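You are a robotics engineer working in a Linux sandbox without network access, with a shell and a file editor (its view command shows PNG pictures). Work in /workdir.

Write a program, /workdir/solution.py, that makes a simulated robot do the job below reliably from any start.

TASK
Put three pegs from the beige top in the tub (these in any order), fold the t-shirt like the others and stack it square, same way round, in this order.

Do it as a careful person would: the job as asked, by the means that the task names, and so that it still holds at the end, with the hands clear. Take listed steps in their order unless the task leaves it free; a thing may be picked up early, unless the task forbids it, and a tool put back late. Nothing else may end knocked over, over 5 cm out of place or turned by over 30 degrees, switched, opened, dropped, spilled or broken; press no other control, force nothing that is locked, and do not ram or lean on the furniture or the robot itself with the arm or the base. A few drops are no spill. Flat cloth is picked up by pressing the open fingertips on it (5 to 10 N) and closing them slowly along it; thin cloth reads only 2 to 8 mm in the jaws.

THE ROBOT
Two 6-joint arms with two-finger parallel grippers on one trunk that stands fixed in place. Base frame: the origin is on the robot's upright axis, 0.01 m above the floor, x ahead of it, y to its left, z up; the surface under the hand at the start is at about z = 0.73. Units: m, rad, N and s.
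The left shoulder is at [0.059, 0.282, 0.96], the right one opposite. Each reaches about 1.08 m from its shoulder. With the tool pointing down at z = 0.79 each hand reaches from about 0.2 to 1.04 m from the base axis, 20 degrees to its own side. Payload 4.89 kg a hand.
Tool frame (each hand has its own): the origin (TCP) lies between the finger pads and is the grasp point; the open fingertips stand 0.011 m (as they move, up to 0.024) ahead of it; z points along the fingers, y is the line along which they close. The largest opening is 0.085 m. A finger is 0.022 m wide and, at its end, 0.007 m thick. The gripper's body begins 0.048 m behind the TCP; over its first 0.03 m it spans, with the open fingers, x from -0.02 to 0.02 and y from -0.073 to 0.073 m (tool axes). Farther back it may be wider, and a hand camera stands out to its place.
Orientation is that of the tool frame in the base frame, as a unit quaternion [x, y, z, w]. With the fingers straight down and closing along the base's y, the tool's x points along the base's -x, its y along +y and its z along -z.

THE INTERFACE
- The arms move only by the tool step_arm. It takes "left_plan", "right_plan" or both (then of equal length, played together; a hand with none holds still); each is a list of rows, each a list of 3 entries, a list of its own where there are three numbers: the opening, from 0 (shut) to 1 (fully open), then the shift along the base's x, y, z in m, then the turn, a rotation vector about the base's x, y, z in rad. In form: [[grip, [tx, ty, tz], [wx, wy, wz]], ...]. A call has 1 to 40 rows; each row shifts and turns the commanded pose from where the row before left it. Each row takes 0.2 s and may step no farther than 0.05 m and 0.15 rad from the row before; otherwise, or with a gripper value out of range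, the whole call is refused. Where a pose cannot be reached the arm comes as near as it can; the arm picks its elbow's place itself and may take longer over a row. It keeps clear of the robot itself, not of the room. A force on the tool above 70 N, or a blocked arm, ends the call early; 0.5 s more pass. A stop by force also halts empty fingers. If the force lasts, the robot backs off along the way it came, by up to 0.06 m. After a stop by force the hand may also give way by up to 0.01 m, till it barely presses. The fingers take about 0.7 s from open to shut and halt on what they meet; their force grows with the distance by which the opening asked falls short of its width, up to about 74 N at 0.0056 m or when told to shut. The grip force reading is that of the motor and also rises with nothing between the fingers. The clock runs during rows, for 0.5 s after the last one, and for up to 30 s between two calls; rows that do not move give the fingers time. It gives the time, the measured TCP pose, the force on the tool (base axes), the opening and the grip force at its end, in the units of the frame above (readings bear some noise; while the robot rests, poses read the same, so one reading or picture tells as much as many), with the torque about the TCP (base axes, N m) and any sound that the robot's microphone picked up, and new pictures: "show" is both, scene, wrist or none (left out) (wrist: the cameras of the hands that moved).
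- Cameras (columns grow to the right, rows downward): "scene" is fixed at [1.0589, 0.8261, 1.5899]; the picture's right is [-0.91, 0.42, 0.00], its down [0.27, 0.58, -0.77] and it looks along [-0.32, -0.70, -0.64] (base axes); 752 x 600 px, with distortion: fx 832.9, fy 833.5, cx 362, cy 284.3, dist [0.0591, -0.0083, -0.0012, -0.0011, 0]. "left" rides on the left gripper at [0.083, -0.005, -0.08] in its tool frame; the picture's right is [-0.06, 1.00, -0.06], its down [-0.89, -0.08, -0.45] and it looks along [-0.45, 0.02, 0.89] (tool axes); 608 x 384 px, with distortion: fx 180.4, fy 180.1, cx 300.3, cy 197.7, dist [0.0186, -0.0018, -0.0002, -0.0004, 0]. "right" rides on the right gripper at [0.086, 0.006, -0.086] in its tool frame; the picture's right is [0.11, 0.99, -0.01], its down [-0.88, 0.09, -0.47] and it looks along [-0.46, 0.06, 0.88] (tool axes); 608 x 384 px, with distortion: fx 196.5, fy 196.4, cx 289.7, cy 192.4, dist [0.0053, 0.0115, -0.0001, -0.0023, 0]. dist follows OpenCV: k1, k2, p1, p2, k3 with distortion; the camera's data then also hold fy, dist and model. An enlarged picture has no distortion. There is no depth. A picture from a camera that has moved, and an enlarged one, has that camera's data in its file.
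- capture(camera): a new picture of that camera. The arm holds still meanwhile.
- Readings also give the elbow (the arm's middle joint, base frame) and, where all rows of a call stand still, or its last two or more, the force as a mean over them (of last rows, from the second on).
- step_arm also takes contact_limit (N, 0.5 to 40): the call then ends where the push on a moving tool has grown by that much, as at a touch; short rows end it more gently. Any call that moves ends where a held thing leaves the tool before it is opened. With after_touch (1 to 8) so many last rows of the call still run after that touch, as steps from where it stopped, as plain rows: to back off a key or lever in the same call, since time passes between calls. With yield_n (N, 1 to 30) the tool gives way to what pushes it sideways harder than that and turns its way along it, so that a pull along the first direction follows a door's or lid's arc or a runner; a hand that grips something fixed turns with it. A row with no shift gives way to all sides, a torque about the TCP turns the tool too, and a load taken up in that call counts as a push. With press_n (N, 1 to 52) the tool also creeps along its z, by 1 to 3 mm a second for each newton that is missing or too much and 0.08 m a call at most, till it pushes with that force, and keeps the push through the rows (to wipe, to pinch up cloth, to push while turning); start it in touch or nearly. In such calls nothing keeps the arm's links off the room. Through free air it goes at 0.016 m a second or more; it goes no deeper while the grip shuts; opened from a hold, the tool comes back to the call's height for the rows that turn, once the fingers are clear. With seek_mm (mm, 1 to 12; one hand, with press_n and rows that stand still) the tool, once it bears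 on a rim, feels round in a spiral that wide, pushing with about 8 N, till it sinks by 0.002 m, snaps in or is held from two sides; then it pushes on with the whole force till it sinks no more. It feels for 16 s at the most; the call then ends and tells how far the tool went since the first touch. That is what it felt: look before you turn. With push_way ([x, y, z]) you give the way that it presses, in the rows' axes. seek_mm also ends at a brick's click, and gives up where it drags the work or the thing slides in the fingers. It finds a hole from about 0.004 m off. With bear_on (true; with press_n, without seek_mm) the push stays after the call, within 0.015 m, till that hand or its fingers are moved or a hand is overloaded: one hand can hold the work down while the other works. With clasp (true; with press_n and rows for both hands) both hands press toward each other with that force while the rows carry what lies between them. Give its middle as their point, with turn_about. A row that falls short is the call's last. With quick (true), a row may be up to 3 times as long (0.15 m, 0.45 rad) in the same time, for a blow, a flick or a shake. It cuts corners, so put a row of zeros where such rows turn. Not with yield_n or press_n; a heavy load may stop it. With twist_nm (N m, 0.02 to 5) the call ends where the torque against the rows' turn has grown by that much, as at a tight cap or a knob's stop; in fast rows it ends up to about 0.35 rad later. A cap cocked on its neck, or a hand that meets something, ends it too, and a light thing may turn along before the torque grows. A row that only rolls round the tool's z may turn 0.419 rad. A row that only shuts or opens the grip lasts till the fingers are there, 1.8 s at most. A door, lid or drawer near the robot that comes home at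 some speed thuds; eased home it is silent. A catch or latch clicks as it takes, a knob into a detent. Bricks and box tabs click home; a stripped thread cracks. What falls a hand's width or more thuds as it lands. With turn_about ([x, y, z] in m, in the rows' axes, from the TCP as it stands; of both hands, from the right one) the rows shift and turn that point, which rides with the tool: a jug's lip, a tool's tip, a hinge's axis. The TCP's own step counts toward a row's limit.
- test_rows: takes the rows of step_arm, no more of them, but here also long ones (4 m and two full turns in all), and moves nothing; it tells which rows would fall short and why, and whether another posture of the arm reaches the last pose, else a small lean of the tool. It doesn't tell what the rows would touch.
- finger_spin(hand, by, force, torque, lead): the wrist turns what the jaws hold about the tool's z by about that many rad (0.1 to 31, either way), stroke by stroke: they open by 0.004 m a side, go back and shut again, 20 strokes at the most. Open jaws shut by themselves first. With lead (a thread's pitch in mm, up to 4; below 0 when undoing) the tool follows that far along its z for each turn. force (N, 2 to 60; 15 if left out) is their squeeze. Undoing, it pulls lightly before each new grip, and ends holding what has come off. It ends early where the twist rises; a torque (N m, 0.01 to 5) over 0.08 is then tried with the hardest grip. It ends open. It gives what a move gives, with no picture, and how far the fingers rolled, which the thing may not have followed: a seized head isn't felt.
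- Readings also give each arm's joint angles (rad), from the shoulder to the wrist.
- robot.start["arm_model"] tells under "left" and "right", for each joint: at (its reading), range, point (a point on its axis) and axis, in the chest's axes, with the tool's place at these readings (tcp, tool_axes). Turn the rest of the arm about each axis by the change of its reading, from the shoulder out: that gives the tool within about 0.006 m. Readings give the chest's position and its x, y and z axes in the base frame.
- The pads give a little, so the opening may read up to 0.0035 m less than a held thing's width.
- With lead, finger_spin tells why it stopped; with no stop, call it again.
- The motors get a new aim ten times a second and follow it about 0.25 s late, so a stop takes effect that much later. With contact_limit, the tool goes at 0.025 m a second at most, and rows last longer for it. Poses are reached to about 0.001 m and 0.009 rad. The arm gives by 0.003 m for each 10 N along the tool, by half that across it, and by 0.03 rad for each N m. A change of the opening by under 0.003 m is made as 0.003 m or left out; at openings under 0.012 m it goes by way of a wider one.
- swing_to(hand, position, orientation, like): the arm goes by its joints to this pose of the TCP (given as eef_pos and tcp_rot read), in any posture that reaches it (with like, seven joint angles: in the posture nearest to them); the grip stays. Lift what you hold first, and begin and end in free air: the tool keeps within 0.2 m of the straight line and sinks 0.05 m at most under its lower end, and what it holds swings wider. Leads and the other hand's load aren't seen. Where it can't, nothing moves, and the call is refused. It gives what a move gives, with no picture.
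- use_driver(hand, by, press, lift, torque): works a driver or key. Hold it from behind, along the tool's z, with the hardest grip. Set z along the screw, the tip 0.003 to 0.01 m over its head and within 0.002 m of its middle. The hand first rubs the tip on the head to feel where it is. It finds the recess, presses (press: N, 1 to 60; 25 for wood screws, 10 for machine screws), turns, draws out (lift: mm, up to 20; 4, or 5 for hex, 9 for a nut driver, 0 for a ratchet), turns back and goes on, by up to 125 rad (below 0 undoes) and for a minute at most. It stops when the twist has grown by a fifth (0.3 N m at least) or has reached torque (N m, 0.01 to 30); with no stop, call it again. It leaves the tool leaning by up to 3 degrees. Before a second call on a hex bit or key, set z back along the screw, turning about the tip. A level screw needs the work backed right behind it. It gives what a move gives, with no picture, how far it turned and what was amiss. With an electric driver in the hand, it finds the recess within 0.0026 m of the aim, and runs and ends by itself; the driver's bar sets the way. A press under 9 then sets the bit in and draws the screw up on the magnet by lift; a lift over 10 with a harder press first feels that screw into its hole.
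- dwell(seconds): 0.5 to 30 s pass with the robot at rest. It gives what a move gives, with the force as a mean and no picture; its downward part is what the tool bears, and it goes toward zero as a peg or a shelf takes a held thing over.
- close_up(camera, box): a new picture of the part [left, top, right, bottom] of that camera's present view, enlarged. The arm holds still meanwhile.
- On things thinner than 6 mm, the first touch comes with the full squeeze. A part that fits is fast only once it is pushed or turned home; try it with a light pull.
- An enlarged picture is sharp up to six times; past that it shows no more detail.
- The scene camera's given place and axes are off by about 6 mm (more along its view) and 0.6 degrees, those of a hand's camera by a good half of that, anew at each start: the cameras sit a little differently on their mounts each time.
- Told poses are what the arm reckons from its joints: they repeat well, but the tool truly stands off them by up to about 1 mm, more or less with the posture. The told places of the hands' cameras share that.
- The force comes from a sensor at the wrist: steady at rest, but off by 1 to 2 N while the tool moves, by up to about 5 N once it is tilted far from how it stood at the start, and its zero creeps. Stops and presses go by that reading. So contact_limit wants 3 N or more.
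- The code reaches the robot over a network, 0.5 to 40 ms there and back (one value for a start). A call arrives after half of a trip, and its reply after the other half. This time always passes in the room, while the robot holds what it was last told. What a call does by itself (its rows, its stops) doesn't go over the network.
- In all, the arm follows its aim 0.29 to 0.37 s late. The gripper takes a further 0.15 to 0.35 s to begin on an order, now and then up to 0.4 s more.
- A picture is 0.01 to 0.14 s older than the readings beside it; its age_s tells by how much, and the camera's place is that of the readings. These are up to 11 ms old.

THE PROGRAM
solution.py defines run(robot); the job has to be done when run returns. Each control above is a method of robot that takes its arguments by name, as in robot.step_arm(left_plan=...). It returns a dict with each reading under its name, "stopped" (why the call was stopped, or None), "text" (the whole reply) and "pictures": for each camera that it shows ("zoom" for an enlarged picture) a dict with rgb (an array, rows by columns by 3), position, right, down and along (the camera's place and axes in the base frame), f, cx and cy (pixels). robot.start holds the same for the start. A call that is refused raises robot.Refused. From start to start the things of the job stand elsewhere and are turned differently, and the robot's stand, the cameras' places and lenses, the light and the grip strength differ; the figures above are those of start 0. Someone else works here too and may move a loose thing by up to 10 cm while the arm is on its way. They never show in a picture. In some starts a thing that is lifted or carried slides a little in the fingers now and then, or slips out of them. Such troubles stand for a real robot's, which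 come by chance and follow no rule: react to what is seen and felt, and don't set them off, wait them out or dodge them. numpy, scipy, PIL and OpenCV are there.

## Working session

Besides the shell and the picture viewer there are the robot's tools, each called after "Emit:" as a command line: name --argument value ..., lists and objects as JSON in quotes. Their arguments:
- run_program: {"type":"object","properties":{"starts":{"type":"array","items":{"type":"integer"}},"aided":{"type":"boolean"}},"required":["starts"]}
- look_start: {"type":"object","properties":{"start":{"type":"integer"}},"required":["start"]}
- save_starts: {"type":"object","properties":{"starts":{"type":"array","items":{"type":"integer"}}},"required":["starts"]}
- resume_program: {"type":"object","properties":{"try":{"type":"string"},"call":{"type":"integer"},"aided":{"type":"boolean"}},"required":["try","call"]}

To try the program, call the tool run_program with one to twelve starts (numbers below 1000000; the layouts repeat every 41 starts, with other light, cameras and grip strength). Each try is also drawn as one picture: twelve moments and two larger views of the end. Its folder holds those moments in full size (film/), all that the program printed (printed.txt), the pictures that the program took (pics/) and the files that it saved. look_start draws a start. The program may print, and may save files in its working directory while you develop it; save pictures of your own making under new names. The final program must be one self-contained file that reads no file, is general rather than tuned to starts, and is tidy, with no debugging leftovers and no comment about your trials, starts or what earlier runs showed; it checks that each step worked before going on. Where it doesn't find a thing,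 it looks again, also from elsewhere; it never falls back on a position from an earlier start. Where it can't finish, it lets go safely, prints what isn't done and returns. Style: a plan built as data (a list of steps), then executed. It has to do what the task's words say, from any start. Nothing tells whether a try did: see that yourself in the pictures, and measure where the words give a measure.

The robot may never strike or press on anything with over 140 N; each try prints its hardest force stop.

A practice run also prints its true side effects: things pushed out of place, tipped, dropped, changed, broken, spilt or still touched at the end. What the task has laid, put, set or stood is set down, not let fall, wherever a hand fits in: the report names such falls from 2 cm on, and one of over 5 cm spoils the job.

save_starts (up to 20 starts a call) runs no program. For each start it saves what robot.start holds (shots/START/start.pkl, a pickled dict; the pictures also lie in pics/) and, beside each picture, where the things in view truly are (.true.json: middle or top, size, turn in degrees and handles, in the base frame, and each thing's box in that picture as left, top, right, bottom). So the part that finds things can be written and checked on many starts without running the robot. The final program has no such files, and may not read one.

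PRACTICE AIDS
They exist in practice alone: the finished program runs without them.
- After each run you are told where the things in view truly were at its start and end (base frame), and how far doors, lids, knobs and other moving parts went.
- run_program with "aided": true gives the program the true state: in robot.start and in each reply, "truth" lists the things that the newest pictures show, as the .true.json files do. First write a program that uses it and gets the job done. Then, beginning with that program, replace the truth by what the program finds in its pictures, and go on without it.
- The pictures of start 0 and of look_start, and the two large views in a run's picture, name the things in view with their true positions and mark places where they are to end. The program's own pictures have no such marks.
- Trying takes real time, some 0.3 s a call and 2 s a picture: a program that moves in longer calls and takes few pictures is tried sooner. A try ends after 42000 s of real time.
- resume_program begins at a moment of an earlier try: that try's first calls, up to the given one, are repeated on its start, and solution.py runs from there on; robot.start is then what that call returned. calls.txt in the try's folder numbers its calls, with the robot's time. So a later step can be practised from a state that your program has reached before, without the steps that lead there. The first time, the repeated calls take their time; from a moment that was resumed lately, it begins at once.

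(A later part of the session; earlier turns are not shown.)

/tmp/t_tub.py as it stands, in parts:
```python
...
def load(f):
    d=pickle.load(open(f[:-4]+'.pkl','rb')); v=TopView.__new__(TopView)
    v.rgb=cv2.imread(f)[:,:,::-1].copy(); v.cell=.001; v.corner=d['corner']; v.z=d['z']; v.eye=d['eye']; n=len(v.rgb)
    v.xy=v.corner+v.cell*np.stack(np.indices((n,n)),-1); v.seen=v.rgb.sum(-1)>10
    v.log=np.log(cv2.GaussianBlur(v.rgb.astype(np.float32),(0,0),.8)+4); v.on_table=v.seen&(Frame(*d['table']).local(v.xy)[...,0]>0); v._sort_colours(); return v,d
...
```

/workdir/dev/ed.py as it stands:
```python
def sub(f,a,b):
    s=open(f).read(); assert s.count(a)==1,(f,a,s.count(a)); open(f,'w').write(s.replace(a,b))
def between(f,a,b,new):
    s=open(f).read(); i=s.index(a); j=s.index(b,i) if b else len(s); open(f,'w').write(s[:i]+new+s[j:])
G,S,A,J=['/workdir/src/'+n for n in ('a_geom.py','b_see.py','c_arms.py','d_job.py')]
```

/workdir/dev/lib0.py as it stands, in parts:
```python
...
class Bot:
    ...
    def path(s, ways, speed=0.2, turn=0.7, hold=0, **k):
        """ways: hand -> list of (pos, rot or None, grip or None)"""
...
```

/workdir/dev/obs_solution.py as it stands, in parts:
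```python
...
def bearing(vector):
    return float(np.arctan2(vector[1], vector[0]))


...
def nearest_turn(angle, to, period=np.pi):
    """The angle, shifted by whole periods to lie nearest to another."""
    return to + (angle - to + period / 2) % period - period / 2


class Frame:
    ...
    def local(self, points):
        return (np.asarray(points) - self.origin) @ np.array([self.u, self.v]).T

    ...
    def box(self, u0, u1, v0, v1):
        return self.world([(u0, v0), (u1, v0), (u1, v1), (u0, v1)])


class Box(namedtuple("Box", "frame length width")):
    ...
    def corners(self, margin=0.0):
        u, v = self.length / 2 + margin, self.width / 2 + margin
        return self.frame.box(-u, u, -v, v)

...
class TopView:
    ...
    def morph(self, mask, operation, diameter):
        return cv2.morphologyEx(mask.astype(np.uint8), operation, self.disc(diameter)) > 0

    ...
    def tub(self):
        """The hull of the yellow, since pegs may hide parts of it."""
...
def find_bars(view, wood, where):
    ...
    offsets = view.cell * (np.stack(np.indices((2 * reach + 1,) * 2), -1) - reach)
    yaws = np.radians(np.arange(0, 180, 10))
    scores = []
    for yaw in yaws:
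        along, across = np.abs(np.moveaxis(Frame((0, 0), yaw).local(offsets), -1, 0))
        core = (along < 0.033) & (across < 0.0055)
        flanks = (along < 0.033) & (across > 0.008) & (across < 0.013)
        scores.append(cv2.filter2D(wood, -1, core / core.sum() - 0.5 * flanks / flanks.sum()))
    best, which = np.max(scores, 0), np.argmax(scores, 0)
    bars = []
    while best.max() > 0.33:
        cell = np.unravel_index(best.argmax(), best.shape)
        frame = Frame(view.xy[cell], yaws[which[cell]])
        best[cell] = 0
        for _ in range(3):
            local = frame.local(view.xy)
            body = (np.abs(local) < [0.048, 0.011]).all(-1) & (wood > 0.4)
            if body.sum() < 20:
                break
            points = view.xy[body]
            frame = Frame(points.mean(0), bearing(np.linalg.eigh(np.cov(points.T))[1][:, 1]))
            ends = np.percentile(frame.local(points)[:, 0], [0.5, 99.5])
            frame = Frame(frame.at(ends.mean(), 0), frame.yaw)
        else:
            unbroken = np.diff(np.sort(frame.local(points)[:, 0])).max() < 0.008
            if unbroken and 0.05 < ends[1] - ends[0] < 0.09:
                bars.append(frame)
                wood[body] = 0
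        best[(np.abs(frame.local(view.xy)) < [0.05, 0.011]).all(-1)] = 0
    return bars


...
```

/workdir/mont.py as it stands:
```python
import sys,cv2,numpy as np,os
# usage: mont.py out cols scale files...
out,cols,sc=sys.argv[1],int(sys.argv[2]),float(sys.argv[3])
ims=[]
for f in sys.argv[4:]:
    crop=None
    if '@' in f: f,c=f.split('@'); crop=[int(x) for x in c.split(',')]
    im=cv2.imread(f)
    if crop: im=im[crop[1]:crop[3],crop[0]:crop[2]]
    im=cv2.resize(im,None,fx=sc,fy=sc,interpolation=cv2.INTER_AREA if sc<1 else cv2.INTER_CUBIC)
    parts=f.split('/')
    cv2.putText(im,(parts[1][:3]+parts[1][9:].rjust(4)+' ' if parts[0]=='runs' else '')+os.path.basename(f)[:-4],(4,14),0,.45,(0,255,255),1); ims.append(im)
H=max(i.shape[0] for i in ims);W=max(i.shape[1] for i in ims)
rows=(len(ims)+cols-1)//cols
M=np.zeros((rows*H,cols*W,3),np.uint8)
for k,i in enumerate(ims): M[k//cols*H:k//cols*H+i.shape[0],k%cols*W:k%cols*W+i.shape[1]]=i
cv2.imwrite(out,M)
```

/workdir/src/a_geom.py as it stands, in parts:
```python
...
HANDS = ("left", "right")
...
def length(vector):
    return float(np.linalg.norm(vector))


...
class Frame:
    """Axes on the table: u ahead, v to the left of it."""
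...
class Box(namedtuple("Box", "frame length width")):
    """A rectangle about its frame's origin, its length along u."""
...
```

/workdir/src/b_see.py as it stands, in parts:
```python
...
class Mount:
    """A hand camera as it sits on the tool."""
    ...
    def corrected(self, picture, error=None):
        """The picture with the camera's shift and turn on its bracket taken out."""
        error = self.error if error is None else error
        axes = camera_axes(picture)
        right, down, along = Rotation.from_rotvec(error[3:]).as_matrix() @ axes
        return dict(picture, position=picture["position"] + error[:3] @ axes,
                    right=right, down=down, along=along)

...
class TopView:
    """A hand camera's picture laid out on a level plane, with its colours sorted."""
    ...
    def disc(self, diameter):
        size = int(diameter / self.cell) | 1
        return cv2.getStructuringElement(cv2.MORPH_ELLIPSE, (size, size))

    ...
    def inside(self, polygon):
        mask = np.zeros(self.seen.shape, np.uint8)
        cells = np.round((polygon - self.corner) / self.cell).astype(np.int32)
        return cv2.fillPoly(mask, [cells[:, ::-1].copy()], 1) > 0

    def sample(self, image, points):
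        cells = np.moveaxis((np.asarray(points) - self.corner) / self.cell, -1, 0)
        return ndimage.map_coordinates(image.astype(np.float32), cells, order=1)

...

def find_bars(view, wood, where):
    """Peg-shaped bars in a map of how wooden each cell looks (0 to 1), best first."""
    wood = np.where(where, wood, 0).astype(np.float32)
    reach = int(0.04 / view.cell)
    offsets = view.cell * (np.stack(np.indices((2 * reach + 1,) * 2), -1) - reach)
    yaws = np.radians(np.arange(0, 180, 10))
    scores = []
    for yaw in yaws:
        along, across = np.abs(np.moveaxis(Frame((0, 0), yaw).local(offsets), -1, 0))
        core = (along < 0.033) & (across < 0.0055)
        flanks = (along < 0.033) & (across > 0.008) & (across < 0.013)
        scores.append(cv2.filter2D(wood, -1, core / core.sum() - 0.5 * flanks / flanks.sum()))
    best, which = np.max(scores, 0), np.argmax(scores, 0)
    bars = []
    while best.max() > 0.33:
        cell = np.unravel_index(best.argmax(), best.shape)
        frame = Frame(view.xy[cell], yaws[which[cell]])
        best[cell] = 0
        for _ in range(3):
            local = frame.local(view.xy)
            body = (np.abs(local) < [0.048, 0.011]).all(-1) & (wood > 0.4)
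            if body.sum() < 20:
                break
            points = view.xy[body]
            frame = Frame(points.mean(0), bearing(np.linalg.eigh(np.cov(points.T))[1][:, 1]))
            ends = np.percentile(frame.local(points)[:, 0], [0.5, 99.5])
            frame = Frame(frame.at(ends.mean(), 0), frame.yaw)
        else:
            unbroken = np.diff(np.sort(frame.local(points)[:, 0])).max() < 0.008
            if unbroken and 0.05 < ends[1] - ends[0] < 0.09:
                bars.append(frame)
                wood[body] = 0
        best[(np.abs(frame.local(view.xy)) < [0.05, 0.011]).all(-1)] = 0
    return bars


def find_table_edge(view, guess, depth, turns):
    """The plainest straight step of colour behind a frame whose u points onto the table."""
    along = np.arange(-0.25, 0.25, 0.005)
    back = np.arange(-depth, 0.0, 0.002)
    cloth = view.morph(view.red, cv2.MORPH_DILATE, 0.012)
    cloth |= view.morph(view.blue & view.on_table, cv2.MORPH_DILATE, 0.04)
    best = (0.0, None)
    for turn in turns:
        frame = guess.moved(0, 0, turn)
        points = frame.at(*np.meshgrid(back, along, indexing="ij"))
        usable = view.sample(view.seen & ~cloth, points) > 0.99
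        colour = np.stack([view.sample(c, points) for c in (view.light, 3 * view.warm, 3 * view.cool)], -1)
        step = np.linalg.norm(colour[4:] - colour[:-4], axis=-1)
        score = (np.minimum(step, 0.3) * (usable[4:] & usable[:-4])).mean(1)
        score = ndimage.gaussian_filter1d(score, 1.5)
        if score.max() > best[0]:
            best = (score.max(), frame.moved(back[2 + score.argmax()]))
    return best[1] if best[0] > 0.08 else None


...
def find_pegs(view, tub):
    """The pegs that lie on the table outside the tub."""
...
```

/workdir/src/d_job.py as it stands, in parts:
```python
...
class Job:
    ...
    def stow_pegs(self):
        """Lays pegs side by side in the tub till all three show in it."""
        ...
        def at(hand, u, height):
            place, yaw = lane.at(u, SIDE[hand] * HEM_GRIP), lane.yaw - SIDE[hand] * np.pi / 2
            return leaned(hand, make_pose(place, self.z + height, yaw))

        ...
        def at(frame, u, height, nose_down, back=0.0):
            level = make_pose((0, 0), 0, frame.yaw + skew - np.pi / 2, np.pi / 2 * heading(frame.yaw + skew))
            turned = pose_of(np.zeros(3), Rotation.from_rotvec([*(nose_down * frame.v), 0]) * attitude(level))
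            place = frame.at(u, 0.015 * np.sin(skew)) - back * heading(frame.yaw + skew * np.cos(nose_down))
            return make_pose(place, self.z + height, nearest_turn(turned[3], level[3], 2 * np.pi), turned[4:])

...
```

```bash
cd /workdir && rm -f pics/m0.png; grep -nE "stow|springs|yellow|^z " runs/105_start172/log.txt | cut -c1-170 | head -60; tail -1 runs/105_start172/log.txt; python3 mont.py pics/m0.png 4 1.0 $(ls runs/105_start172/v*stow_pegs.jpg | head -12)
```

```text
31:[40] stow_pegs/find_tub/find/look t=67.1 w=65 | l [0.8456, 0.3102, 0.9958] F[-0.8, 0.6, -0.3] g0.0 20.6 
32:   view v041_stow_pegs left [0.82  0.375 1.081]
33:springs 1 laid 0
34:[42] stow_pegs/loose_peg/look t=69.5 w=67 | l [0.7781, 0.2735, 1.0044] F[0.6, 0.5, -0.2] g0.0 21.1 
35:   view v043_stow_pegs left [0.715 0.271 1.095]
36:[44] stow_pegs/take_peg t=72.7 w=71 | l [0.6725, 0.221, 0.8637] F[0.7, 0.2, 0.0] g0.026 0.1 
37:   view v045_stow_pegs left [0.653 0.294 0.944]
38:[46] stow_pegs/take_peg/shut_on_peg t=74.1 w=72 | l [0.6713, 0.2221, 0.8145] F[0.0, -0.4, 0.3] g0.026 0.1 
39:[47] stow_pegs/take_peg/shut_on_peg t=76.4 w=73 | l [0.6713, 0.2219, 0.7759] F[0.0, -0.3, 0.3] g0.026 0.0 
40:[48] stow_pegs/take_peg/shut_on_peg t=77.9 w=75 | l [0.6713, 0.2219, 0.7757] F[0.2, -0.2, 0.2] g0.0131 18.5 
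41:[49] stow_pegs/take_peg t=79.0 w=76 | l [0.671, 0.2222, 0.8184] F[0.8, -0.6, -0.8] g0.0131 18.0 
42:[50] stow_pegs/lay_peg t=80.8 w=78 | l [0.8186, 0.3786, 0.8178] F[-0.1, -0.4, -0.3] g0.0131 18.5 
43:   view v051_stow_pegs left [0.795 0.45  0.898]
44:yellow 0.0025 0.0
45:[52] stow_pegs/lay_peg t=83.1 w=80 | l [0.8182, 0.3773, 0.781] F[0.2, -0.2, 0.3] g0.0131 18.5 
46:[53] stow_pegs/lay_peg t=84.4 w=81 | l [0.8182, 0.3773, 0.781] F[0.2, 0.0, 0.3] g0.0191 0.0 
47:[54] stow_pegs/lay_peg t=85.5 w=82 | l [0.8186, 0.3784, 0.819] F[0.0, 0.2, -0.4] g0.0191 0.2 
48:[55] stow_pegs/find_tub/find/look t=87.5 w=83 | l [0.8451, 0.3095, 0.9958] F[0.1, 0.6, -0.8] g0.0191 0.1 
49:   view v056_stow_pegs left [0.819 0.374 1.081]
50:springs 1 laid 1
51:[57] stow_pegs/loose_peg/look t=89.9 w=85 | l [0.7785, 0.273, 1.0041] F[0.9, 0.8, -0.6] g0.0191 0.1 
52:   view v058_stow_pegs left [0.715 0.27  1.094]
53:[59] stow_pegs/take_peg t=94.1 w=88 | l [0.7436, 0.2795, 0.8638] F[0.4, 0.3, 0.5] g0.0265 0.0 
54:   view v060_stow_pegs left [0.778 0.347 0.944]
55:[61] stow_pegs/find_tub/find/look t=96.7 w=90 | l [0.8444, 0.3099, 0.9961] F[-0.1, 0.4, -0.6] g0.0265 0.0 
56:   view v062_stow_pegs left [0.819 0.375 1.081]
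57:springs 1 laid 1
58:[63] stow_pegs/loose_peg/look t=99.1 w=93 | l [0.7788, 0.2731, 1.0042] F[0.3, 0.5, -0.6] g0.0265 0.0 
59:   view v064_stow_pegs left [0.716 0.27  1.094]
60:[65] stow_pegs/take_peg t=103.3 w=96 | l [0.7433, 0.2796, 0.8633] F[0.8, -0.4, 0.2] g0.0265 0.1 
61:   view v066_stow_pegs left [0.778 0.347 0.944]
62:[67] stow_pegs/find_tub/find/look t=106.2 w=99 | l [0.8443, 0.3101, 0.9956] F[-0.6, 0.5, -0.5] g0.0265 0.1 
63:   view v068_stow_pegs left [0.819 0.375 1.081]
64:springs 1 laid 1
65:[69] stow_pegs/loose_peg/look t=108.6 w=101 | l [0.7786, 0.2732, 1.0051] F[0.0, 0.0, -0.3] g0.0265 0.1 
66:   view v070_stow_pegs left [0.715 0.27  1.096]
67:[71] stow_pegs/take_peg t=112.8 w=104 | l [0.7436, 0.2799, 0.8627] F[0.5, -0.5, 0.2] g0.0265 0.1 
68:   view v072_stow_pegs left [0.778 0.348 0.943]
69:[73] stow_pegs/find_tub/find/look t=115.4 w=107 | l [0.844, 0.3092, 0.9961] F[-0.3, 0.8, -0.3] g0.0265 0.0 
70:   view v074_stow_pegs left [0.818 0.374 1.082]
71:springs 1 laid 1
72:[75] stow_pegs/loose_peg/look t=117.8 w=108 | l [0.7788, 0.2732, 1.0047] F[0.3, 0.5, -0.1] g0.0265 0.0 
73:   view v076_stow_pegs left [0.716 0.27  1.095]
74:[77] stow_pegs/take_peg t=122.0 w=111 | l [0.7438, 0.2795, 0.8634] F[0.1, 0.2, 0.3] g0.0265 0.1 
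75:   view v078_stow_pegs left [0.778 0.347 0.943]
76:[79] stow_pegs/find_tub/find/look t=124.7 w=114 | l [0.8452, 0.3096, 0.9957] F[-0.3, 0.0, -0.7] g0.0265 0.0 
77:   view v080_stow_pegs left [0.82  0.374 1.082]
78:springs 1 laid 1
79:[81] stow_pegs/loose_peg/look t=127.1 w=116 | l [0.7789, 0.2731, 1.0051] F[0.4, 0.5, -0.9] g0.0265 0.0 
80:   view v082_stow_pegs left [0.716 0.27  1.095]
81:[83] stow_pegs/take_peg t=131.1 w=119 | l [0.7422, 0.2788, 0.8631] F[0.0, 0.1, -0.6] g0.0265 0.1 
82:   view v084_stow_pegs left [0.775 0.347 0.943]
83:[85] stow_pegs/find_tub/find/look t=133.8 w=122 | l [0.8452, 0.3107, 0.9961] F[-0.3, -0.1, -0.5] g0.0265 0.1 
84:   view v086_stow_pegs left [0.819 0.376 1.081]
85:springs 1 laid 1
86:[87] stow_pegs/loose_peg/look t=136.2 w=123 | l [0.7788, 0.273, 1.0039] F[-0.1, 0.4, 0.0] g0.0265 0.1 
87:   view v088_stow_pegs left [0.716 0.27  1.094]
88:[89] stow_pegs/take_peg t=140.5 w=127 | l [0.7434, 0.279, 0.8634] F[-0.4, -0.2, -0.2] g0.0265 0.1 
89:   view v090_stow_pegs left [0.778 0.346 0.943]
90:[91] stow_pegs/find_tub/find/look t=143.1 w=129 | l [0.8443, 0.3096, 0.9957] F[-0.5, 0.1, -0.7] g0.0265 0.1 
z 0.7503 table (array([0.6628, 0.0475]), 0.2338) pile (array([ 0.8802, -0.2690]), 1.0936, ((0.1688), (0.1522))) err {'left': array([-0.1,  1.3,  4.7, -0.1, -9.3, -5.4]), 'right': array([ -1.8,   0. , -14.6,   0.7,   5.6,   0.1])}
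```

View /workdir/pics/m0.png

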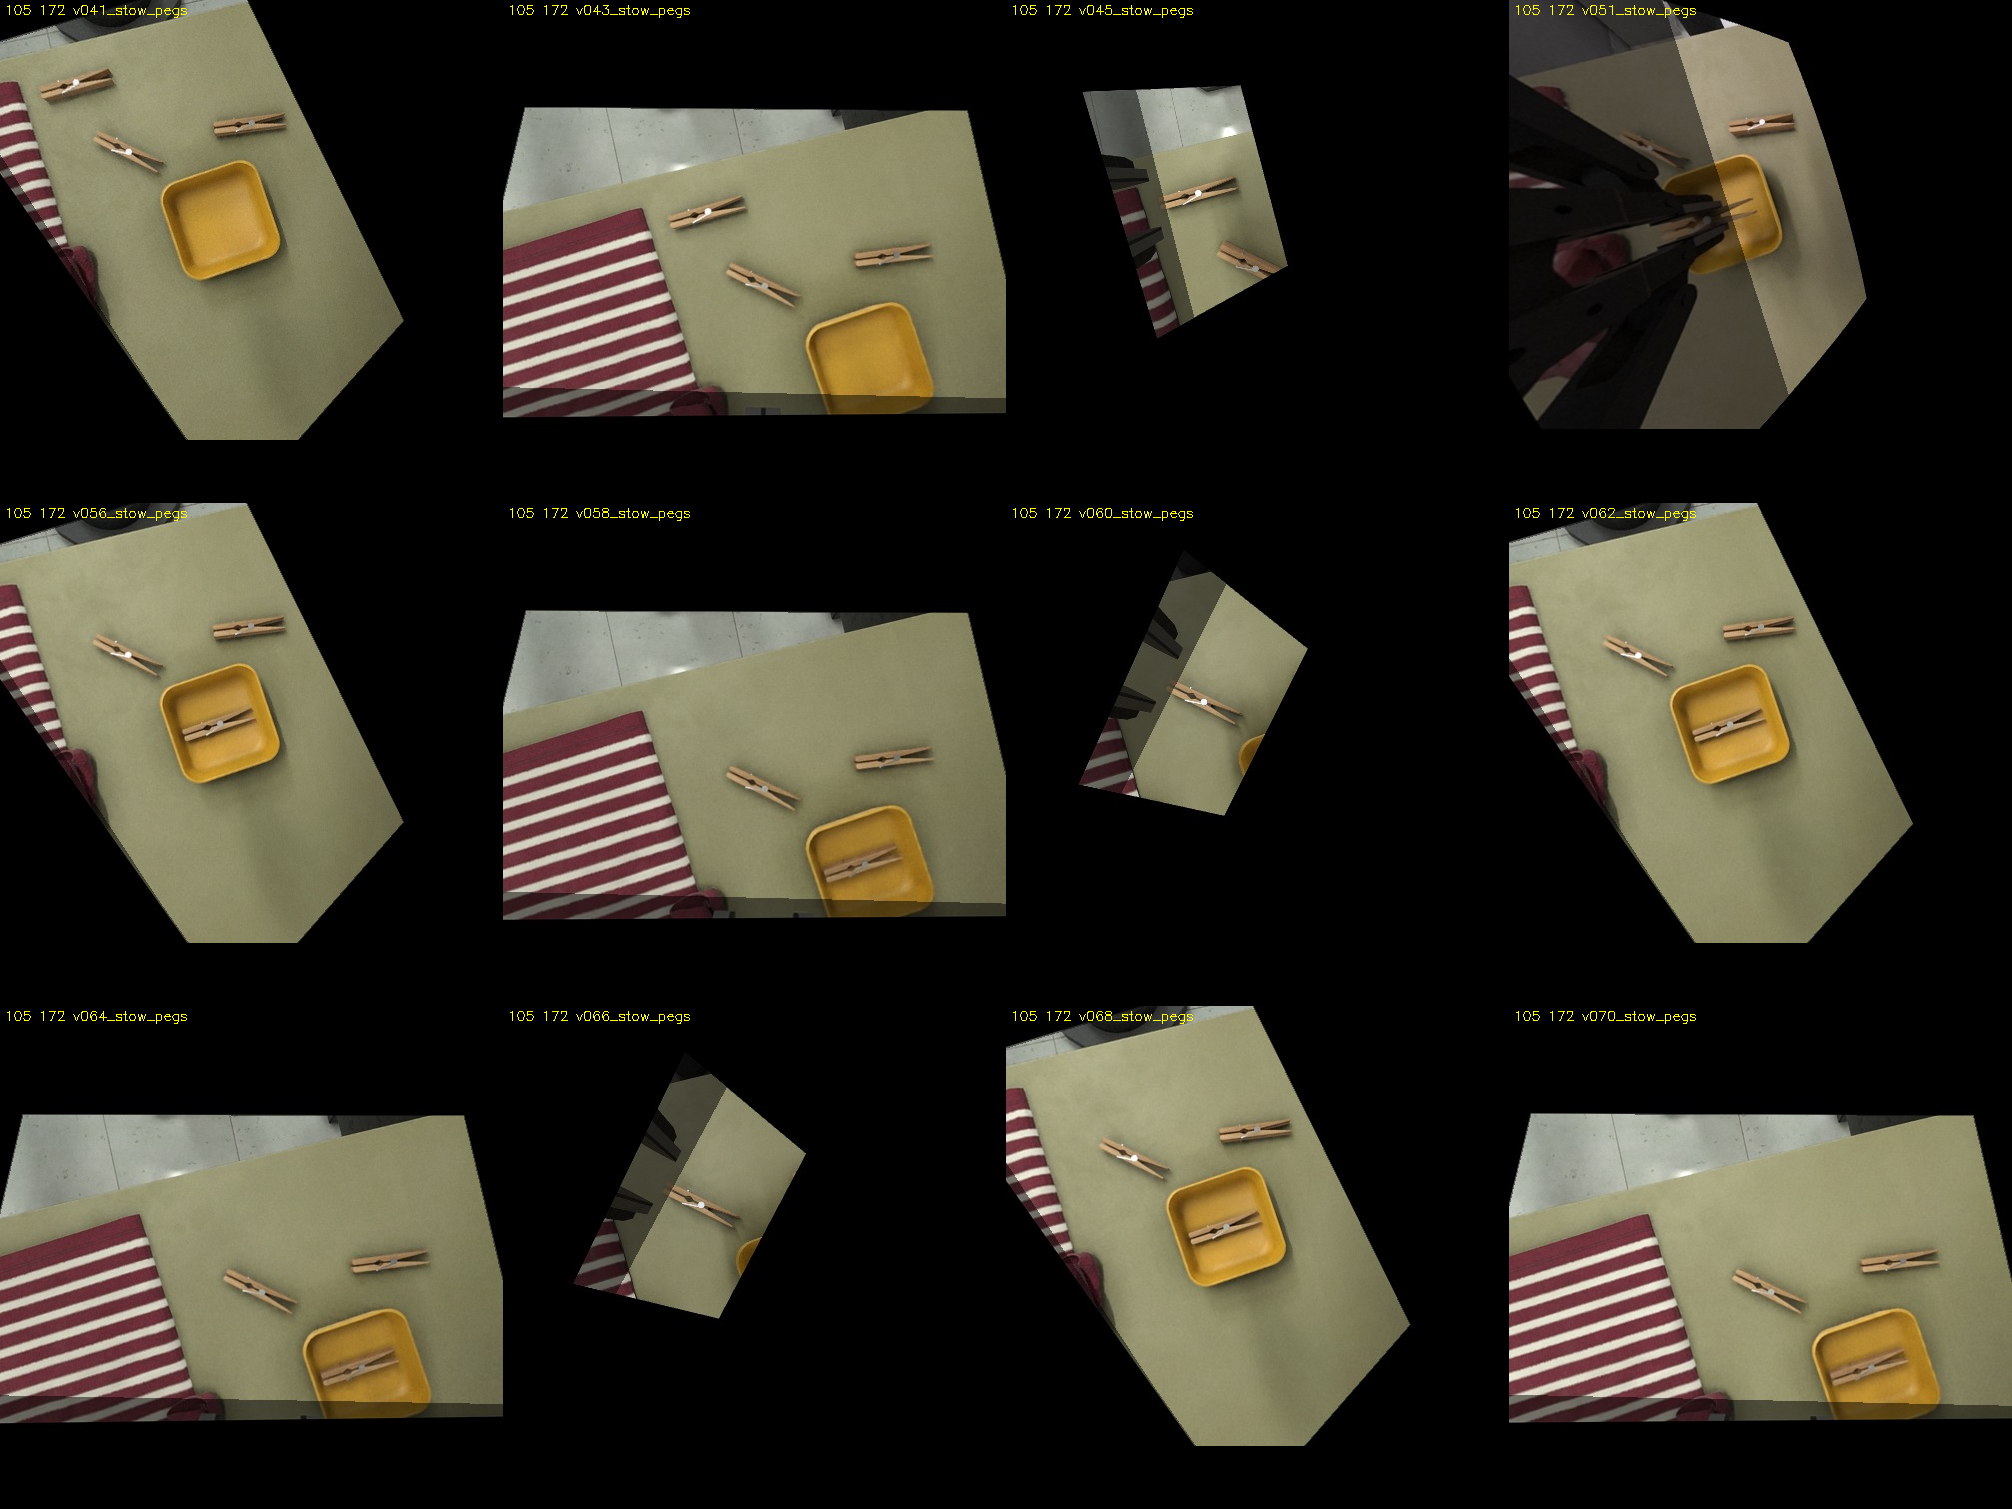

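```bash
cd /workdir && cat dev/offl.py; ls runs/105_start172/pics | sed -n 30,60p | tr '\n' ' '; cat runs/105_start172/pics/$(ls runs/105_start172/pics | grep json | tail -1); nproc; ls -d runs/* | wc -l; ls runs/*/v*stow_pegs.pkl | wc -l
```

```text
import sys,glob,pickle,numpy as np,cv2
sys.path.insert(0,'/workdir')
exec(open('/workdir/src/a_geom.py').read()+open('/workdir/src/b_see.py').read())
def load(f):
    d=pickle.load(open(f[:-4]+'.pkl','rb')); v=TopView.__new__(TopView)
    v.rgb=cv2.imread(f)[:,:,::-1].copy(); v.cell=.001; v.corner=d['corner']; v.z=d['z']; v.eye=d['eye']; n=len(v.rgb)
    v.xy=v.corner+v.cell*np.stack(np.indices((n,n)),-1); v.seen=v.rgb.sum(-1)>10
    v.log=np.log(cv2.GaussianBlur(v.rgb.astype(np.float32),(0,0),.8)+4); v.on_table=v.seen&(Frame(*d['table']).local(v.xy)[...,0]>0); v._sort_colours(); return v,d
if __name__=='__main__':
  ims=[]
  for dd in sorted(glob.glob('/workdir/runs/00[678]_*')):
    f=sorted(glob.glob(dd+'/v*stow*.jpg'))[-1]
    v,d=load(f); b=v.tub()
    if b is None: continue
    box=fit_box(v.outline(b),0); c=np.round((box.frame.origin-v.corner)*1000).astype(int)
    if min(c)<70: continue
    sl=np.s_[c[0]-70:c[0]+70,c[1]-70:c[1]+70]
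    y=np.percentile(v.cool[b],30)
    w=np.clip((v.cool/y*-1+1),0,1)
    ims.append(np.vstack([v.rgb[sl][:,:,::-1],np.repeat((255*w[sl]).astype(np.uint8)[...,None],3,2)])); print(dd[-11:],round(y,2),np.round(box[1:],3),end='; ')
  cv2.imwrite('/workdir/pics/m0.png',np.hstack(ims[4:16]))
032_right.png 035_right.json 035_right.png 039_left.json 039_left.png 043_right.json 043_right.png 045_zoom.json 045_zoom.png 049_zoom.json 049_zoom.png 051_zoom.json 051_zoom.png 054_zoom.json 054_zoom.png 056_zoom.json 056_zoom.png 063_left.json 063_left.png 069_zoom.json 069_zoom.png 072_zoom.json 072_zoom.png 074_zoom.json 074_zoom.png 077_zoom.json 077_zoom.png 079_zoom.json 079_zoom.png 082_zoom.json 082_zoom.png {"position": [0.7791, 0.3506, 0.9464], "right": [0.8926, -0.4469, -0.0598], "down": [-0.3793, -0.816, 0.4362], "along": [-0.2437, -0.3667, -0.8979], "f": 549.4, "cx": 265.4, "cy": 239.5, "age_s": 0.035}2
274
2189
```

```bash
cd /workdir && cat > dev/pegset.py <<'E'
import sys,glob,pickle,json,re,os,numpy as np,cv2
exec(open('/workdir/src/a_geom.py').read()+open('/workdir/src/b_see.py').read())
S0=pickle.load(open('/workdir/shots/0/start.pkl','rb'))
M={h:Mount(S0['pictures'][h],np.array(S0[h+'_eef_pos']),Rotation.from_quat(S0[h+'_tcp_rot'])) for h in HANDS}
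def index():
    out=[]; done=set()
    for d in sorted(glob.glob('/workdir/runs/[0-9]*'),reverse=True):
        st=d.split('start')[1]
        if st in done or not os.path.exists(d+'/log.txt') or not glob.glob(d+'/v*stow_pegs.pkl'): continue
        J=[(f,json.load(open(f))) for f in sorted(glob.glob(d+'/pics/*.json')) if 'true' not in f]
        if not J: continue
        log=open(d+'/log.txt').read().split('\n'); k=0; n0=len(out)
        for i,l in enumerate(log):
            m=re.match(r'   view (v\d+_stow_pegs)',l)
            if not m: continue
            x=pickle.load(open(f'{d}/{m[1]}.pkl','rb'))
            if not x['truth'] or 'tub' not in x: continue
            prev=[a for a in log[:i] if a.startswith('[')]
            if not prev: continue
            kind=prev[-1].split()[1]
            kind='tub' if 'find_tub' in kind else 'far' if 'loose_peg' in kind else 'near' if 'take_peg' in kind else None
            for j in range(k,len(J)):
                p={a:np.array(b) if isinstance(b,list) else b for a,b in J[j][1].items()}
                p=M[x['hand']].corrected(p,x['err'][x['hand']])
                if length(p['position']-x['eye'])<3e-4:
                    k=j+1
                    if kind: out.append(dict(x,kind=kind,png=J[j][0][:-4]+'png',pic=p,name=f'{os.path.basename(d)}/{m[1]}',n=cv2.imread(f'{d}/{m[1]}.jpg').shape[0]))
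                    break
        if len(out)>n0: done.add(st)
    return out
def view(x):
    p=dict(x['pic'],rgb=cv2.imread(x['png'])[:,:,::-1].copy()); half=(x['n']+.01)/2000
    return TopView(p,M[x['hand']],x['corner']+half,x['z'],half,table=Frame(*x['table']))
if __name__=='__main__':
    I=index(); pickle.dump(I,open('/workdir/dev/pegset.pkl','wb'))
    from collections import Counter
    print(Counter(x['kind'] for x in I),len({x['name'].split('/')[0] for x in I}))
E
time python3 dev/pegset.py
cat > dev/tmp.py <<'E'
__name__='x'; exec(open('/workdir/dev/pegset.py').read())
I=pickle.load(open('/workdir/dev/pegset.pkl','rb')); T=[]
for x in [x for x in I if 'start172' in x['name'] and x['kind']=='near'][:3]:
    v=view(x); wood=np.clip((v.warm - v.cool - 0.1) / 0.22, 0, 1)
    print(x['name'],[b.origin for b in find_pegs(v,Box(Frame(*x['tub']),.1,.1))],[ (t['centre'],t.get('size')) for t in x['truth'] if t['name']=='peg'])
    g=lambda a:np.repeat(np.clip(255*a,0,255).astype(np.uint8)[...,None],3,2)
    T.append(np.hstack([a[130:230,120:250] for a in (v.rgb[:,:,::-1],g(wood*v.seen),g(wood*(v.cool<-.02)*v.seen),g(v.warm*3),g(.5-v.cool*3))]))
cv2.imwrite('/workdir/pics/m0.png',cv2.resize(np.vstack(T),None,fx=2.8,fy=2.8))
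E
rm -f pics/m0.png; python3 dev/tmp.py
```

```text
Counter({'tub': 366, 'far': 289, 'near': 285}) 87
105_start172/v045_stow_pegs [array([0.73996546, 0.27103463]), array([0.67178833, 0.21983311])] [([0.672, 0.221, 0.755], [0.077, 0.013, 0.011]), ([0.714, 0.409, 0.755], [0.077, 0.013, 0.011]), ([0.744, 0.278, 0.755], [0.077, 0.013, 0.011])]
105_start172/v060_stow_pegs [] [([0.818, 0.376, 0.759], [0.077, 0.013, 0.011]), ([0.714, 0.409, 0.755], [0.077, 0.013, 0.011]), ([0.744, 0.278, 0.755], [0.077, 0.013, 0.011])]
105_start172/v066_stow_pegs [] [([0.818, 0.376, 0.759], [0.077, 0.013, 0.011]), ([0.714, 0.409, 0.755], [0.077, 0.013, 0.011]), ([0.744, 0.278, 0.755], [0.077, 0.013, 0.011])]
real	0m5.334s
user	0m1.204s
sys	0m0.183s
```

View /workdir/pics/m0.png

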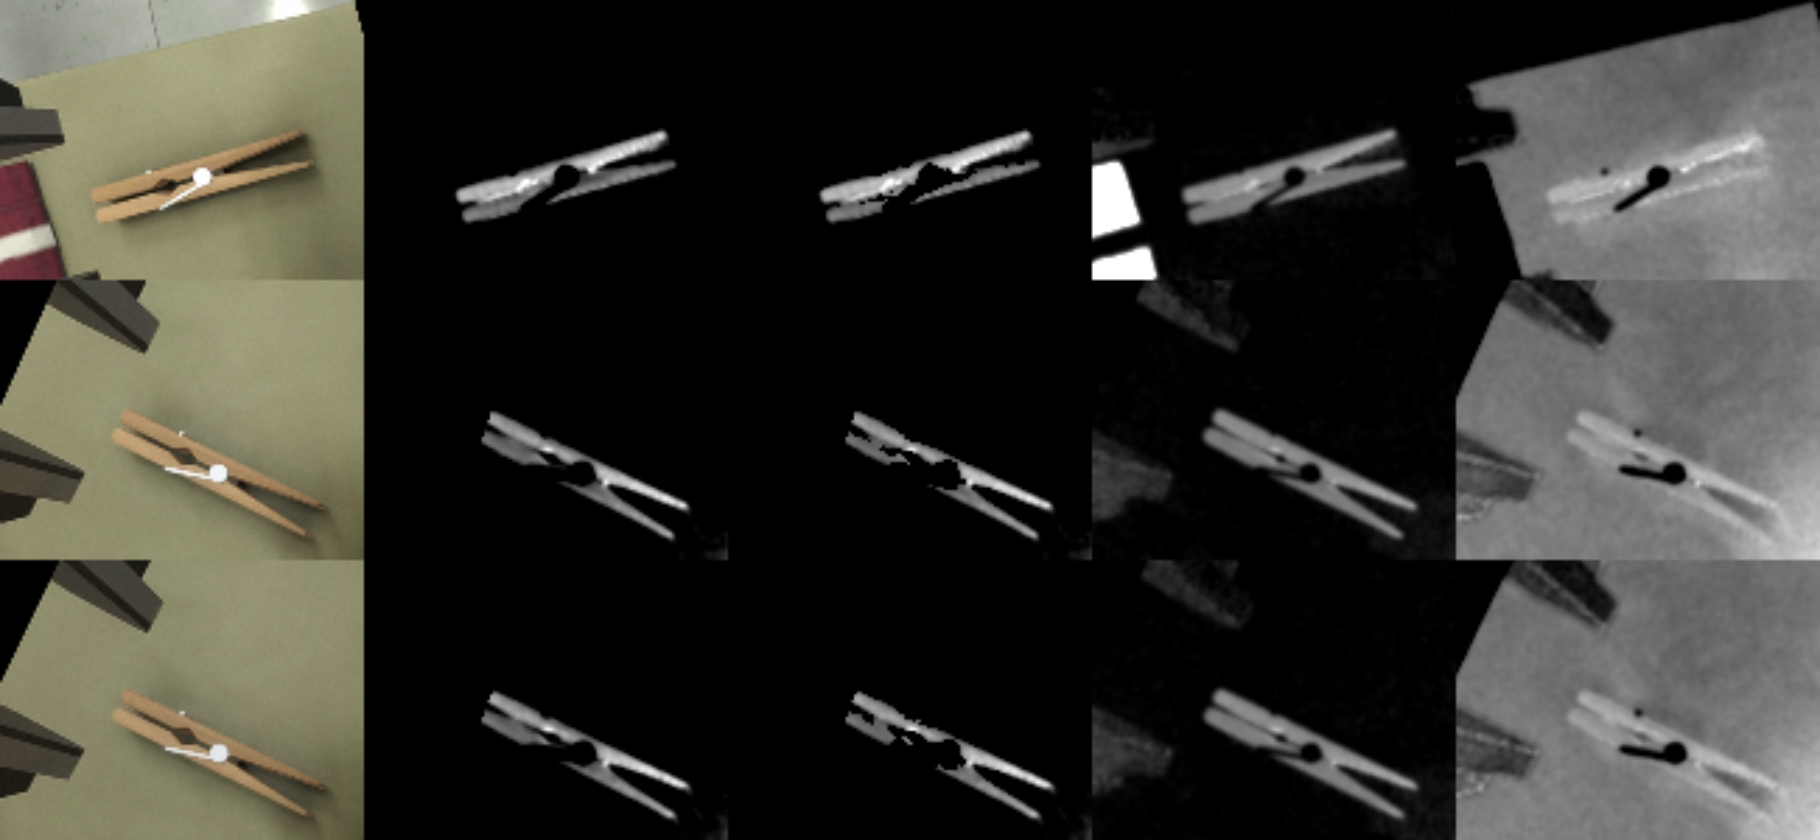

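```bash
cd /workdir && cat > dev/tmp.py <<'E'
__name__='x'; exec(open('/workdir/dev/pegset.py').read())
I=pickle.load(open('/workdir/dev/pegset.pkl','rb')); R={}
print([t for t in I[0]['truth'] if t['name']=='peg'][0])
for x in I:
    if x['kind']=='tub': continue
    v=view(x); tub=Frame(*x['tub'])
    wood=np.clip((v.warm - v.cool - 0.1) / 0.22, 0, 1)*(v.cool<-.02)*v.on_table
    for t in x['truth']:
        if t['name']!='peg' or (np.abs(tub.local(t['centre'][:2]))<.05).all(): continue
        yaw=[b for a,b in t.items() if 'yaw' in a or 'turn' in a][0]
        F=Frame(t['centre'],np.radians(yaw)); a,c=np.abs(np.moveaxis(F.local(v.xy),-1,0)); core=(a<.033)&(c<.0055)
        if not core.any() or v.seen[core].mean()<.97: continue
        top=core&(v.warm>np.median(v.warm[core]))
        red=v.on_table&v.morph(v.warm>.4,cv2.MORPH_ERODE,.004)&(v.cool>-.3)
        R.setdefault(x['name'].split('/')[0]+x['hand'][0],[]).append((np.median(v.warm[top]),np.median(v.cool[top]),wood[core].mean(),*( (np.median(v.warm[red]),np.median(v.cool[red])) if red.sum()>300 else (np.nan,np.nan))))
A=np.array([(*np.mean(r,0)[:2],np.min(r,0)[2],*np.nanmean(r,0)[3:]) for r in R.values()]); N=list(R)
np.set_printoptions(precision=2,suppress=True)
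print(np.nanpercentile(A,[0,2,10,50,90,98,100],axis=0))
for i in np.argsort(A[:,2])[:8]: print(N[i],A[i])
print()
for i in np.argsort(A[:,0])[:6]: print(N[i],A[i])
print(np.corrcoef(A[:,0],A[:,1])[0,1])
E
time python3 dev/tmp.py 2>&1 | grep -v Warn
```

```text
{'name': 'peg', 'centre': [0.672, 0.221, 0.755], 'size': [0.077, 0.013, 0.011], 'yaw': -74.0, 'tilt': 0, 'foot_top_z': [0.75, 0.76]}
[[ 0.1  -0.4   0.    0.62  0.03]
 [ 0.1  -0.36  0.39  0.65  0.06]
 [ 0.11 -0.31  0.53  0.68  0.15]
 [ 0.16 -0.22  0.68  0.75  0.27]
 [ 0.21 -0.15  0.77  0.83  0.38]
 [ 0.24 -0.13  0.81  0.86  0.44]
 [ 0.24 -0.06  0.83  0.88  0.5 ]]
098_start29l [ 0.15 -0.17  0.    0.65  0.2 ]
105_start172l [ 0.19 -0.06  0.29  0.73  0.43]
099_start27l [ 0.14 -0.16  0.4   0.79  0.31]
025_start10l [ 0.15 -0.14  0.44  0.81  0.36]
034_start89r [ 0.16 -0.14  0.47  0.75  0.36]
024_start14l [ 0.14 -0.18  0.48  0.78  0.17]
025_start11l [ 0.14 -0.16  0.51  0.72  0.22]
099_start61r [ 0.14 -0.16  0.51  0.74  0.31]

025_start16l [ 0.1  -0.3   0.64  0.77  0.24]
096_start139l [ 0.1  -0.24  0.59  0.69  0.18]
034_start91l [ 0.11 -0.29  0.71  0.71  0.26]
096_start137l [ 0.11 -0.29  0.73  0.73  0.14]
034_start92l [ 0.11 -0.27  0.66  0.71  0.31]
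025_start47l [ 0.11 -0.27  0.72  0.67  0.12]
0.16602751671686916
real	0m15.565s
user	0m14.383s
sys	0m0.746s
```

```bash
cd /workdir && cat > dev/pegeval.py <<'E'
__name__='x'; exec(open('/workdir/dev/pegset.py').read())
import inspect
src=open('/workdir/src/b_see.py').read(); fb=src[src.index('def find_bars'):src.index('def find_table_edge')]
exec(re.sub(r'best.max\(\) > [\d.]+','best.max() > 0.12',fb).replace('        best[cell] = 0\n','        sc=best[cell]; best[cell] = 0\n').replace('bars.append(frame)','frame.sc=sc; bars.append(frame)'))
I=[x for x in pickle.load(open('/workdir/dev/pegset.pkl','rb')) if x['kind']!='tub']
def where(view,tub):
    solid = view.tub()
    if solid is not None: near = view.morph(solid, cv2.MORPH_DILATE, 0.008)
    else: near = view.inside(tub.corners(0.002)) | view.morph(view.morph(view.yellow, cv2.MORPH_OPEN, 0.02), cv2.MORPH_DILATE, 0.008)
    return view.on_table&~near
def old(v,w): return np.clip((v.warm - v.cool - 0.1) / 0.22, 0, 1)*(v.cool<-.02),w
def mk(kc,lo,sp,hat):
    def f(v,w):
        w=w&~v.morph(v.red&(v.warm>.4),cv2.MORPH_DILATE,.012)
        t=(v.warm-kc*v.cool)
        if hat: t=cv2.morphologyEx(np.maximum(t,0),cv2.MORPH_TOPHAT,v.disc(.03))
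        return np.clip((t-lo)/sp,0,1),w
    return f
V=eval(sys.argv[1]); R={k:dict(T=[],F=[],E=[]) for k in V}
for x in I:
    v=view(x); tub=Box(Frame(*x['tub']),.1,.1); w=where(v,tub)
    P=[Frame(t['centre'],np.radians(t['yaw'])) for t in x['truth'] if t['name']=='peg']
    for k,f in V.items():
        B=find_bars(v,*f(v,w)) if f else find_pegs(v,tub)
        for p in P:
            if (np.abs(tub.frame.local(p.origin))<.05).all() or v.sample(v.seen,p.box(-.034,.034,-.005,.005)).min()<.9: continue
            m=[b for b in B if length(b.origin-p.origin)<.012]
            R[k]['T'].append((m[0].sc if m else 0,x['name'][:-10]+x['kind'][0]))
            if m and x['kind']=='near': R[k]['E'].append((*(1000*p.local(m[0].origin)),np.degrees(nearest_turn(m[0].yaw-p.yaw,0))))
        for b in B:
            if all(length(b.origin-p.origin)>.02 for p in P): R[k]['F'].append((b.sc,x['name'][:-10]+x['kind'][0],np.round(1000*(b.origin-v.corner)).astype(int).tolist()))
for k,r in R.items():
    print('==',k,len(r['T']),np.percentile([a for a,_ in r['T']],[1,5,50]).round(2),'err',np.percentile(np.abs(r['E']),[50,99,100],axis=0).round(1).T.tolist())
    print('  low',[(round(float(a),2),b) for a,b in sorted(r['T'])[:9]]); print('  false',len(r['F']),[(round(float(a),2),*b) for a,*b in sorted(r['F'])[::-1][:5]])
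E
(python3 dev/pegeval.py "{'old':old,'a':mk(1,.08,.16,0)}" > /tmp/e1.txt 2>&1 &) ; time python3 dev/pegeval.py "{'b':mk(1,.05,.16,1),'c':mk(.5,.04,.12,1)}"; sleep 5; cat /tmp/e1.txt
```

```text
Still running in the background as job /tmp/bash_jobs.1000/0d699d245349 (pid 19100).
```

```bash
cd /workdir; cat /tmp/bash_jobs.1000/0d699d245349/std*; cat /tmp/e1.txt; ps aux | grep pegeval | head
```

```text
agent    19333  0.0  0.0   4320  2700 ?        S    09:43   0:00 grep pegeval
```

```bash
cd /workdir; kill -- -$(cat /tmp/bash_jobs.1000/0d699d245349/pid); sleep 1; ps aux | grep "[p]egeval" | wc -l; python3 - <<'E'
exec(open('dev/ed.py').read())
s=open(S).read()
a=s.index("    best, which = np.max(scores, 0), np.argmax(scores, 0)"); b=s.index("def find_table_edge")
s=s[:a]+'''    best, which = np.max(scores, 0), np.argmax(scores, 0)
    peaks = np.argwhere((best > 0.33) & (best == ndimage.maximum_filter(best, 9)))
    bars, wooden = [], view.xy[wood > 0.4]
    for cell in sorted(map(tuple, peaks), key=lambda cell: -best[cell]):
        frame = Frame(view.xy[cell], yaws[which[cell]])
        for _ in range(3):
            body = (np.abs(frame.local(wooden)) < [0.048, 0.011]).all(-1)
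            if body.sum() < 100:
                break
            points = wooden[body]
            frame = Frame(points.mean(0), bearing(np.linalg.eigh(np.cov(points.T))[1][:, 1]))
            ends = np.percentile(frame.local(points)[:, 0], [0.5, 99.5])
            frame = Frame(frame.at(ends.mean(), 0), frame.yaw)
        else:
            unbroken = np.diff(np.sort(frame.local(points)[:, 0])).max() < 0.008
            if unbroken and 0.05 < ends[1] - ends[0] < 0.09:
                bars.append(frame)
                wooden = wooden[~body]
    return bars


'''+s[b:]
open(S,'w').write(s)
e=open('dev/pegeval.py').read()
a=e.index("exec(re.sub"); b=e.index("I=[x for")
e=e[:a]+"exec(re.sub(r'best > [\\d.]+','best > 0.12',fb).replace('bars.append(frame)','frame.sc=best[cell]; bars.append(frame)'))\n"+e[b:]
open('dev/pegeval.py','w').write(e)
E
(timeout 500 python3 dev/pegeval.py "{'old':old,'a':mk(1,.08,.16,0)}" > /tmp/e1.txt 2>&1 &) ; time timeout 500 python3 dev/pegeval.py "{'b':mk(1,.05,.16,1),'c':mk(.5,.04,.12,1)}"; sleep 5; cat /tmp/e1.txt
```

```text
0
== b 729 [0.62 0.74 0.83] err [[0.6, 2.9, 4.1], [0.5, 2.7, 3.2], [0.4, 1.3, 1.7]]
  low [(0.0, '098_start29/v052f'), (0.6, '105_start172/v102n'), (0.61, '105_start172/v066n'), (0.62, '105_start172/v108n'), (0.62, '105_start172/v072n'), (0.62, '105_start172/v060n'), (0.62, '105_start172/v096n'), (0.62, '105_start172/v084n'), (0.62, '105_start172/v090n')]
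  false 14 [(0.85, '098_start29/v052f', [348, 170]), (0.76, '098_start29/v052f', [328, 203]), (0.65, '096_start142/v075f', [329, 466]), (0.55, '096_start142/v075f', [201, 473]), (0.48, '024_start5/v074f', [425, 404])]
== c 729 [0.71 0.76 0.83] err [[0.7, 2.9, 4.1], [0.5, 2.7, 3.2], [0.4, 1.2, 1.6]]
  low [(0.0, '098_start29/v052f'), (0.7, '105_start172/v102n'), (0.7, '105_start172/v066n'), (0.71, '105_start172/v060n'), (0.71, '105_start172/v108n'), (0.71, '105_start172/v096n'), (0.71, '105_start172/v078n'), (0.71, '105_start172/v072n'), (0.71, '105_start172/v084n')]
  false 9 [(0.85, '098_start29/v052f', [348, 170]), (0.75, '098_start29/v052f', [328, 203]), (0.64, '096_start142/v075f', [330, 466]), (0.53, '096_start142/v075f', [201, 473]), (0.47, '024_start5/v074f', [425, 403])]
== old 729 [0.3  0.56 0.75] err [[0.6, 3.4, 4.2], [0.6, 2.8, 3.1], [0.4, 1.4, 1.8]]
  low [(0.0, '098_start29/v052f'), (0.28, '105_start172/v108n'), (0.28, '105_start172/v066n'), (0.28, '105_start172/v102n'), (0.28, '105_start172/v072n'), (0.28, '105_start172/v060n'), (0.29, '105_start172/v084n'), (0.3, '105_start172/v090n'), (0.3, '105_start172/v078n')]
  false 85 [(0.86, '098_start29/v052f', [347, 202]), (0.68, '099_start61/v059n', [279, 208]), (0.64, '096_start142/v075f', [329, 466]), (0.5, '096_start142/v075f', [234, 471]), (0.5, '024_start5/v074f', [425, 403])]
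== a 729 [0.52 0.71 0.81] err [[0.7, 2.6, 4.1], [0.5, 2.7, 3.1], [0.4, 1.5, 2.1]]
  low [(0.0, '098_start29/v052f'), (0.5, '105_start172/v102n'), (0.51, '105_start172/v066n'), (0.51, '105_start172/v108n'), (0.51, '105_start172/v072n'), (0.51, '105_start172/v060n'), (0.52, '105_start172/v084n'), (0.52, '105_start172/v096n'), (0.52, '105_start172/v078n')]
  false 103 [(0.85, '098_start29/v052f', [348, 170]), (0.71, '034_start90/v075n', [266, 210]), (0.69, '024_start5/v074f', [426, 400]), (0.69, '099_start61/v059n', [279, 208]), (0.64, '105_start110/v074n', [271, 223])]
real	4m21.318s
user	4m16.473s
sys	0m3.062s
```

```bash
cd /workdir; rm -f pics/m0.png; python3 mont.py pics/m0.png 3 1.0 runs/098_start29/v052_stow_pegs.jpg runs/096_start142/v075_stow_pegs.jpg runs/024_start5/v074_stow_pegs.jpg; python3 - <<'E'
import pickle,glob
for f in sorted(glob.glob('/workdir/runs/098_start29/v0[45]*_stow_pegs.pkl')):
    x=pickle.load(open(f,'rb')); print(f[-18:],x['corner'].round(3),[t['centre'] for t in x['truth'] if t['name']=='peg'])
E
```

```text
v040_stow_pegs.pkl [0.624 0.058] [[0.669, 0.288, 0.751], [0.701, 0.318, 0.751], [0.744, 0.233, 0.751]]
v042_stow_pegs.pkl [ 0.469 -0.068] [[0.669, 0.288, 0.751], [0.701, 0.318, 0.751], [0.744, 0.233, 0.751]]
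v044_stow_pegs.pkl [0.469 0.089] [[0.669, 0.288, 0.751], [0.701, 0.318, 0.751], [0.744, 0.233, 0.751]]
v050_stow_pegs.pkl [0.624 0.058] [[0.834, 0.209, 0.998], [0.701, 0.318, 0.751], [0.744, 0.233, 0.751]]
v052_stow_pegs.pkl [ 0.469 -0.068] [[0.767, 0.157, 1.01], [0.701, 0.318, 0.751], [0.744, 0.233, 0.751]]
v054_stow_pegs.pkl [ 0.623 -0.086] [[0.772, 0.121, 0.752], [0.701, 0.318, 0.751], [0.744, 0.233, 0.751]]
v056_stow_pegs.pkl [ 0.589 -0.065] [[0.772, 0.121, 0.752], [0.701, 0.318, 0.751], [0.744, 0.233, 0.751]]
```

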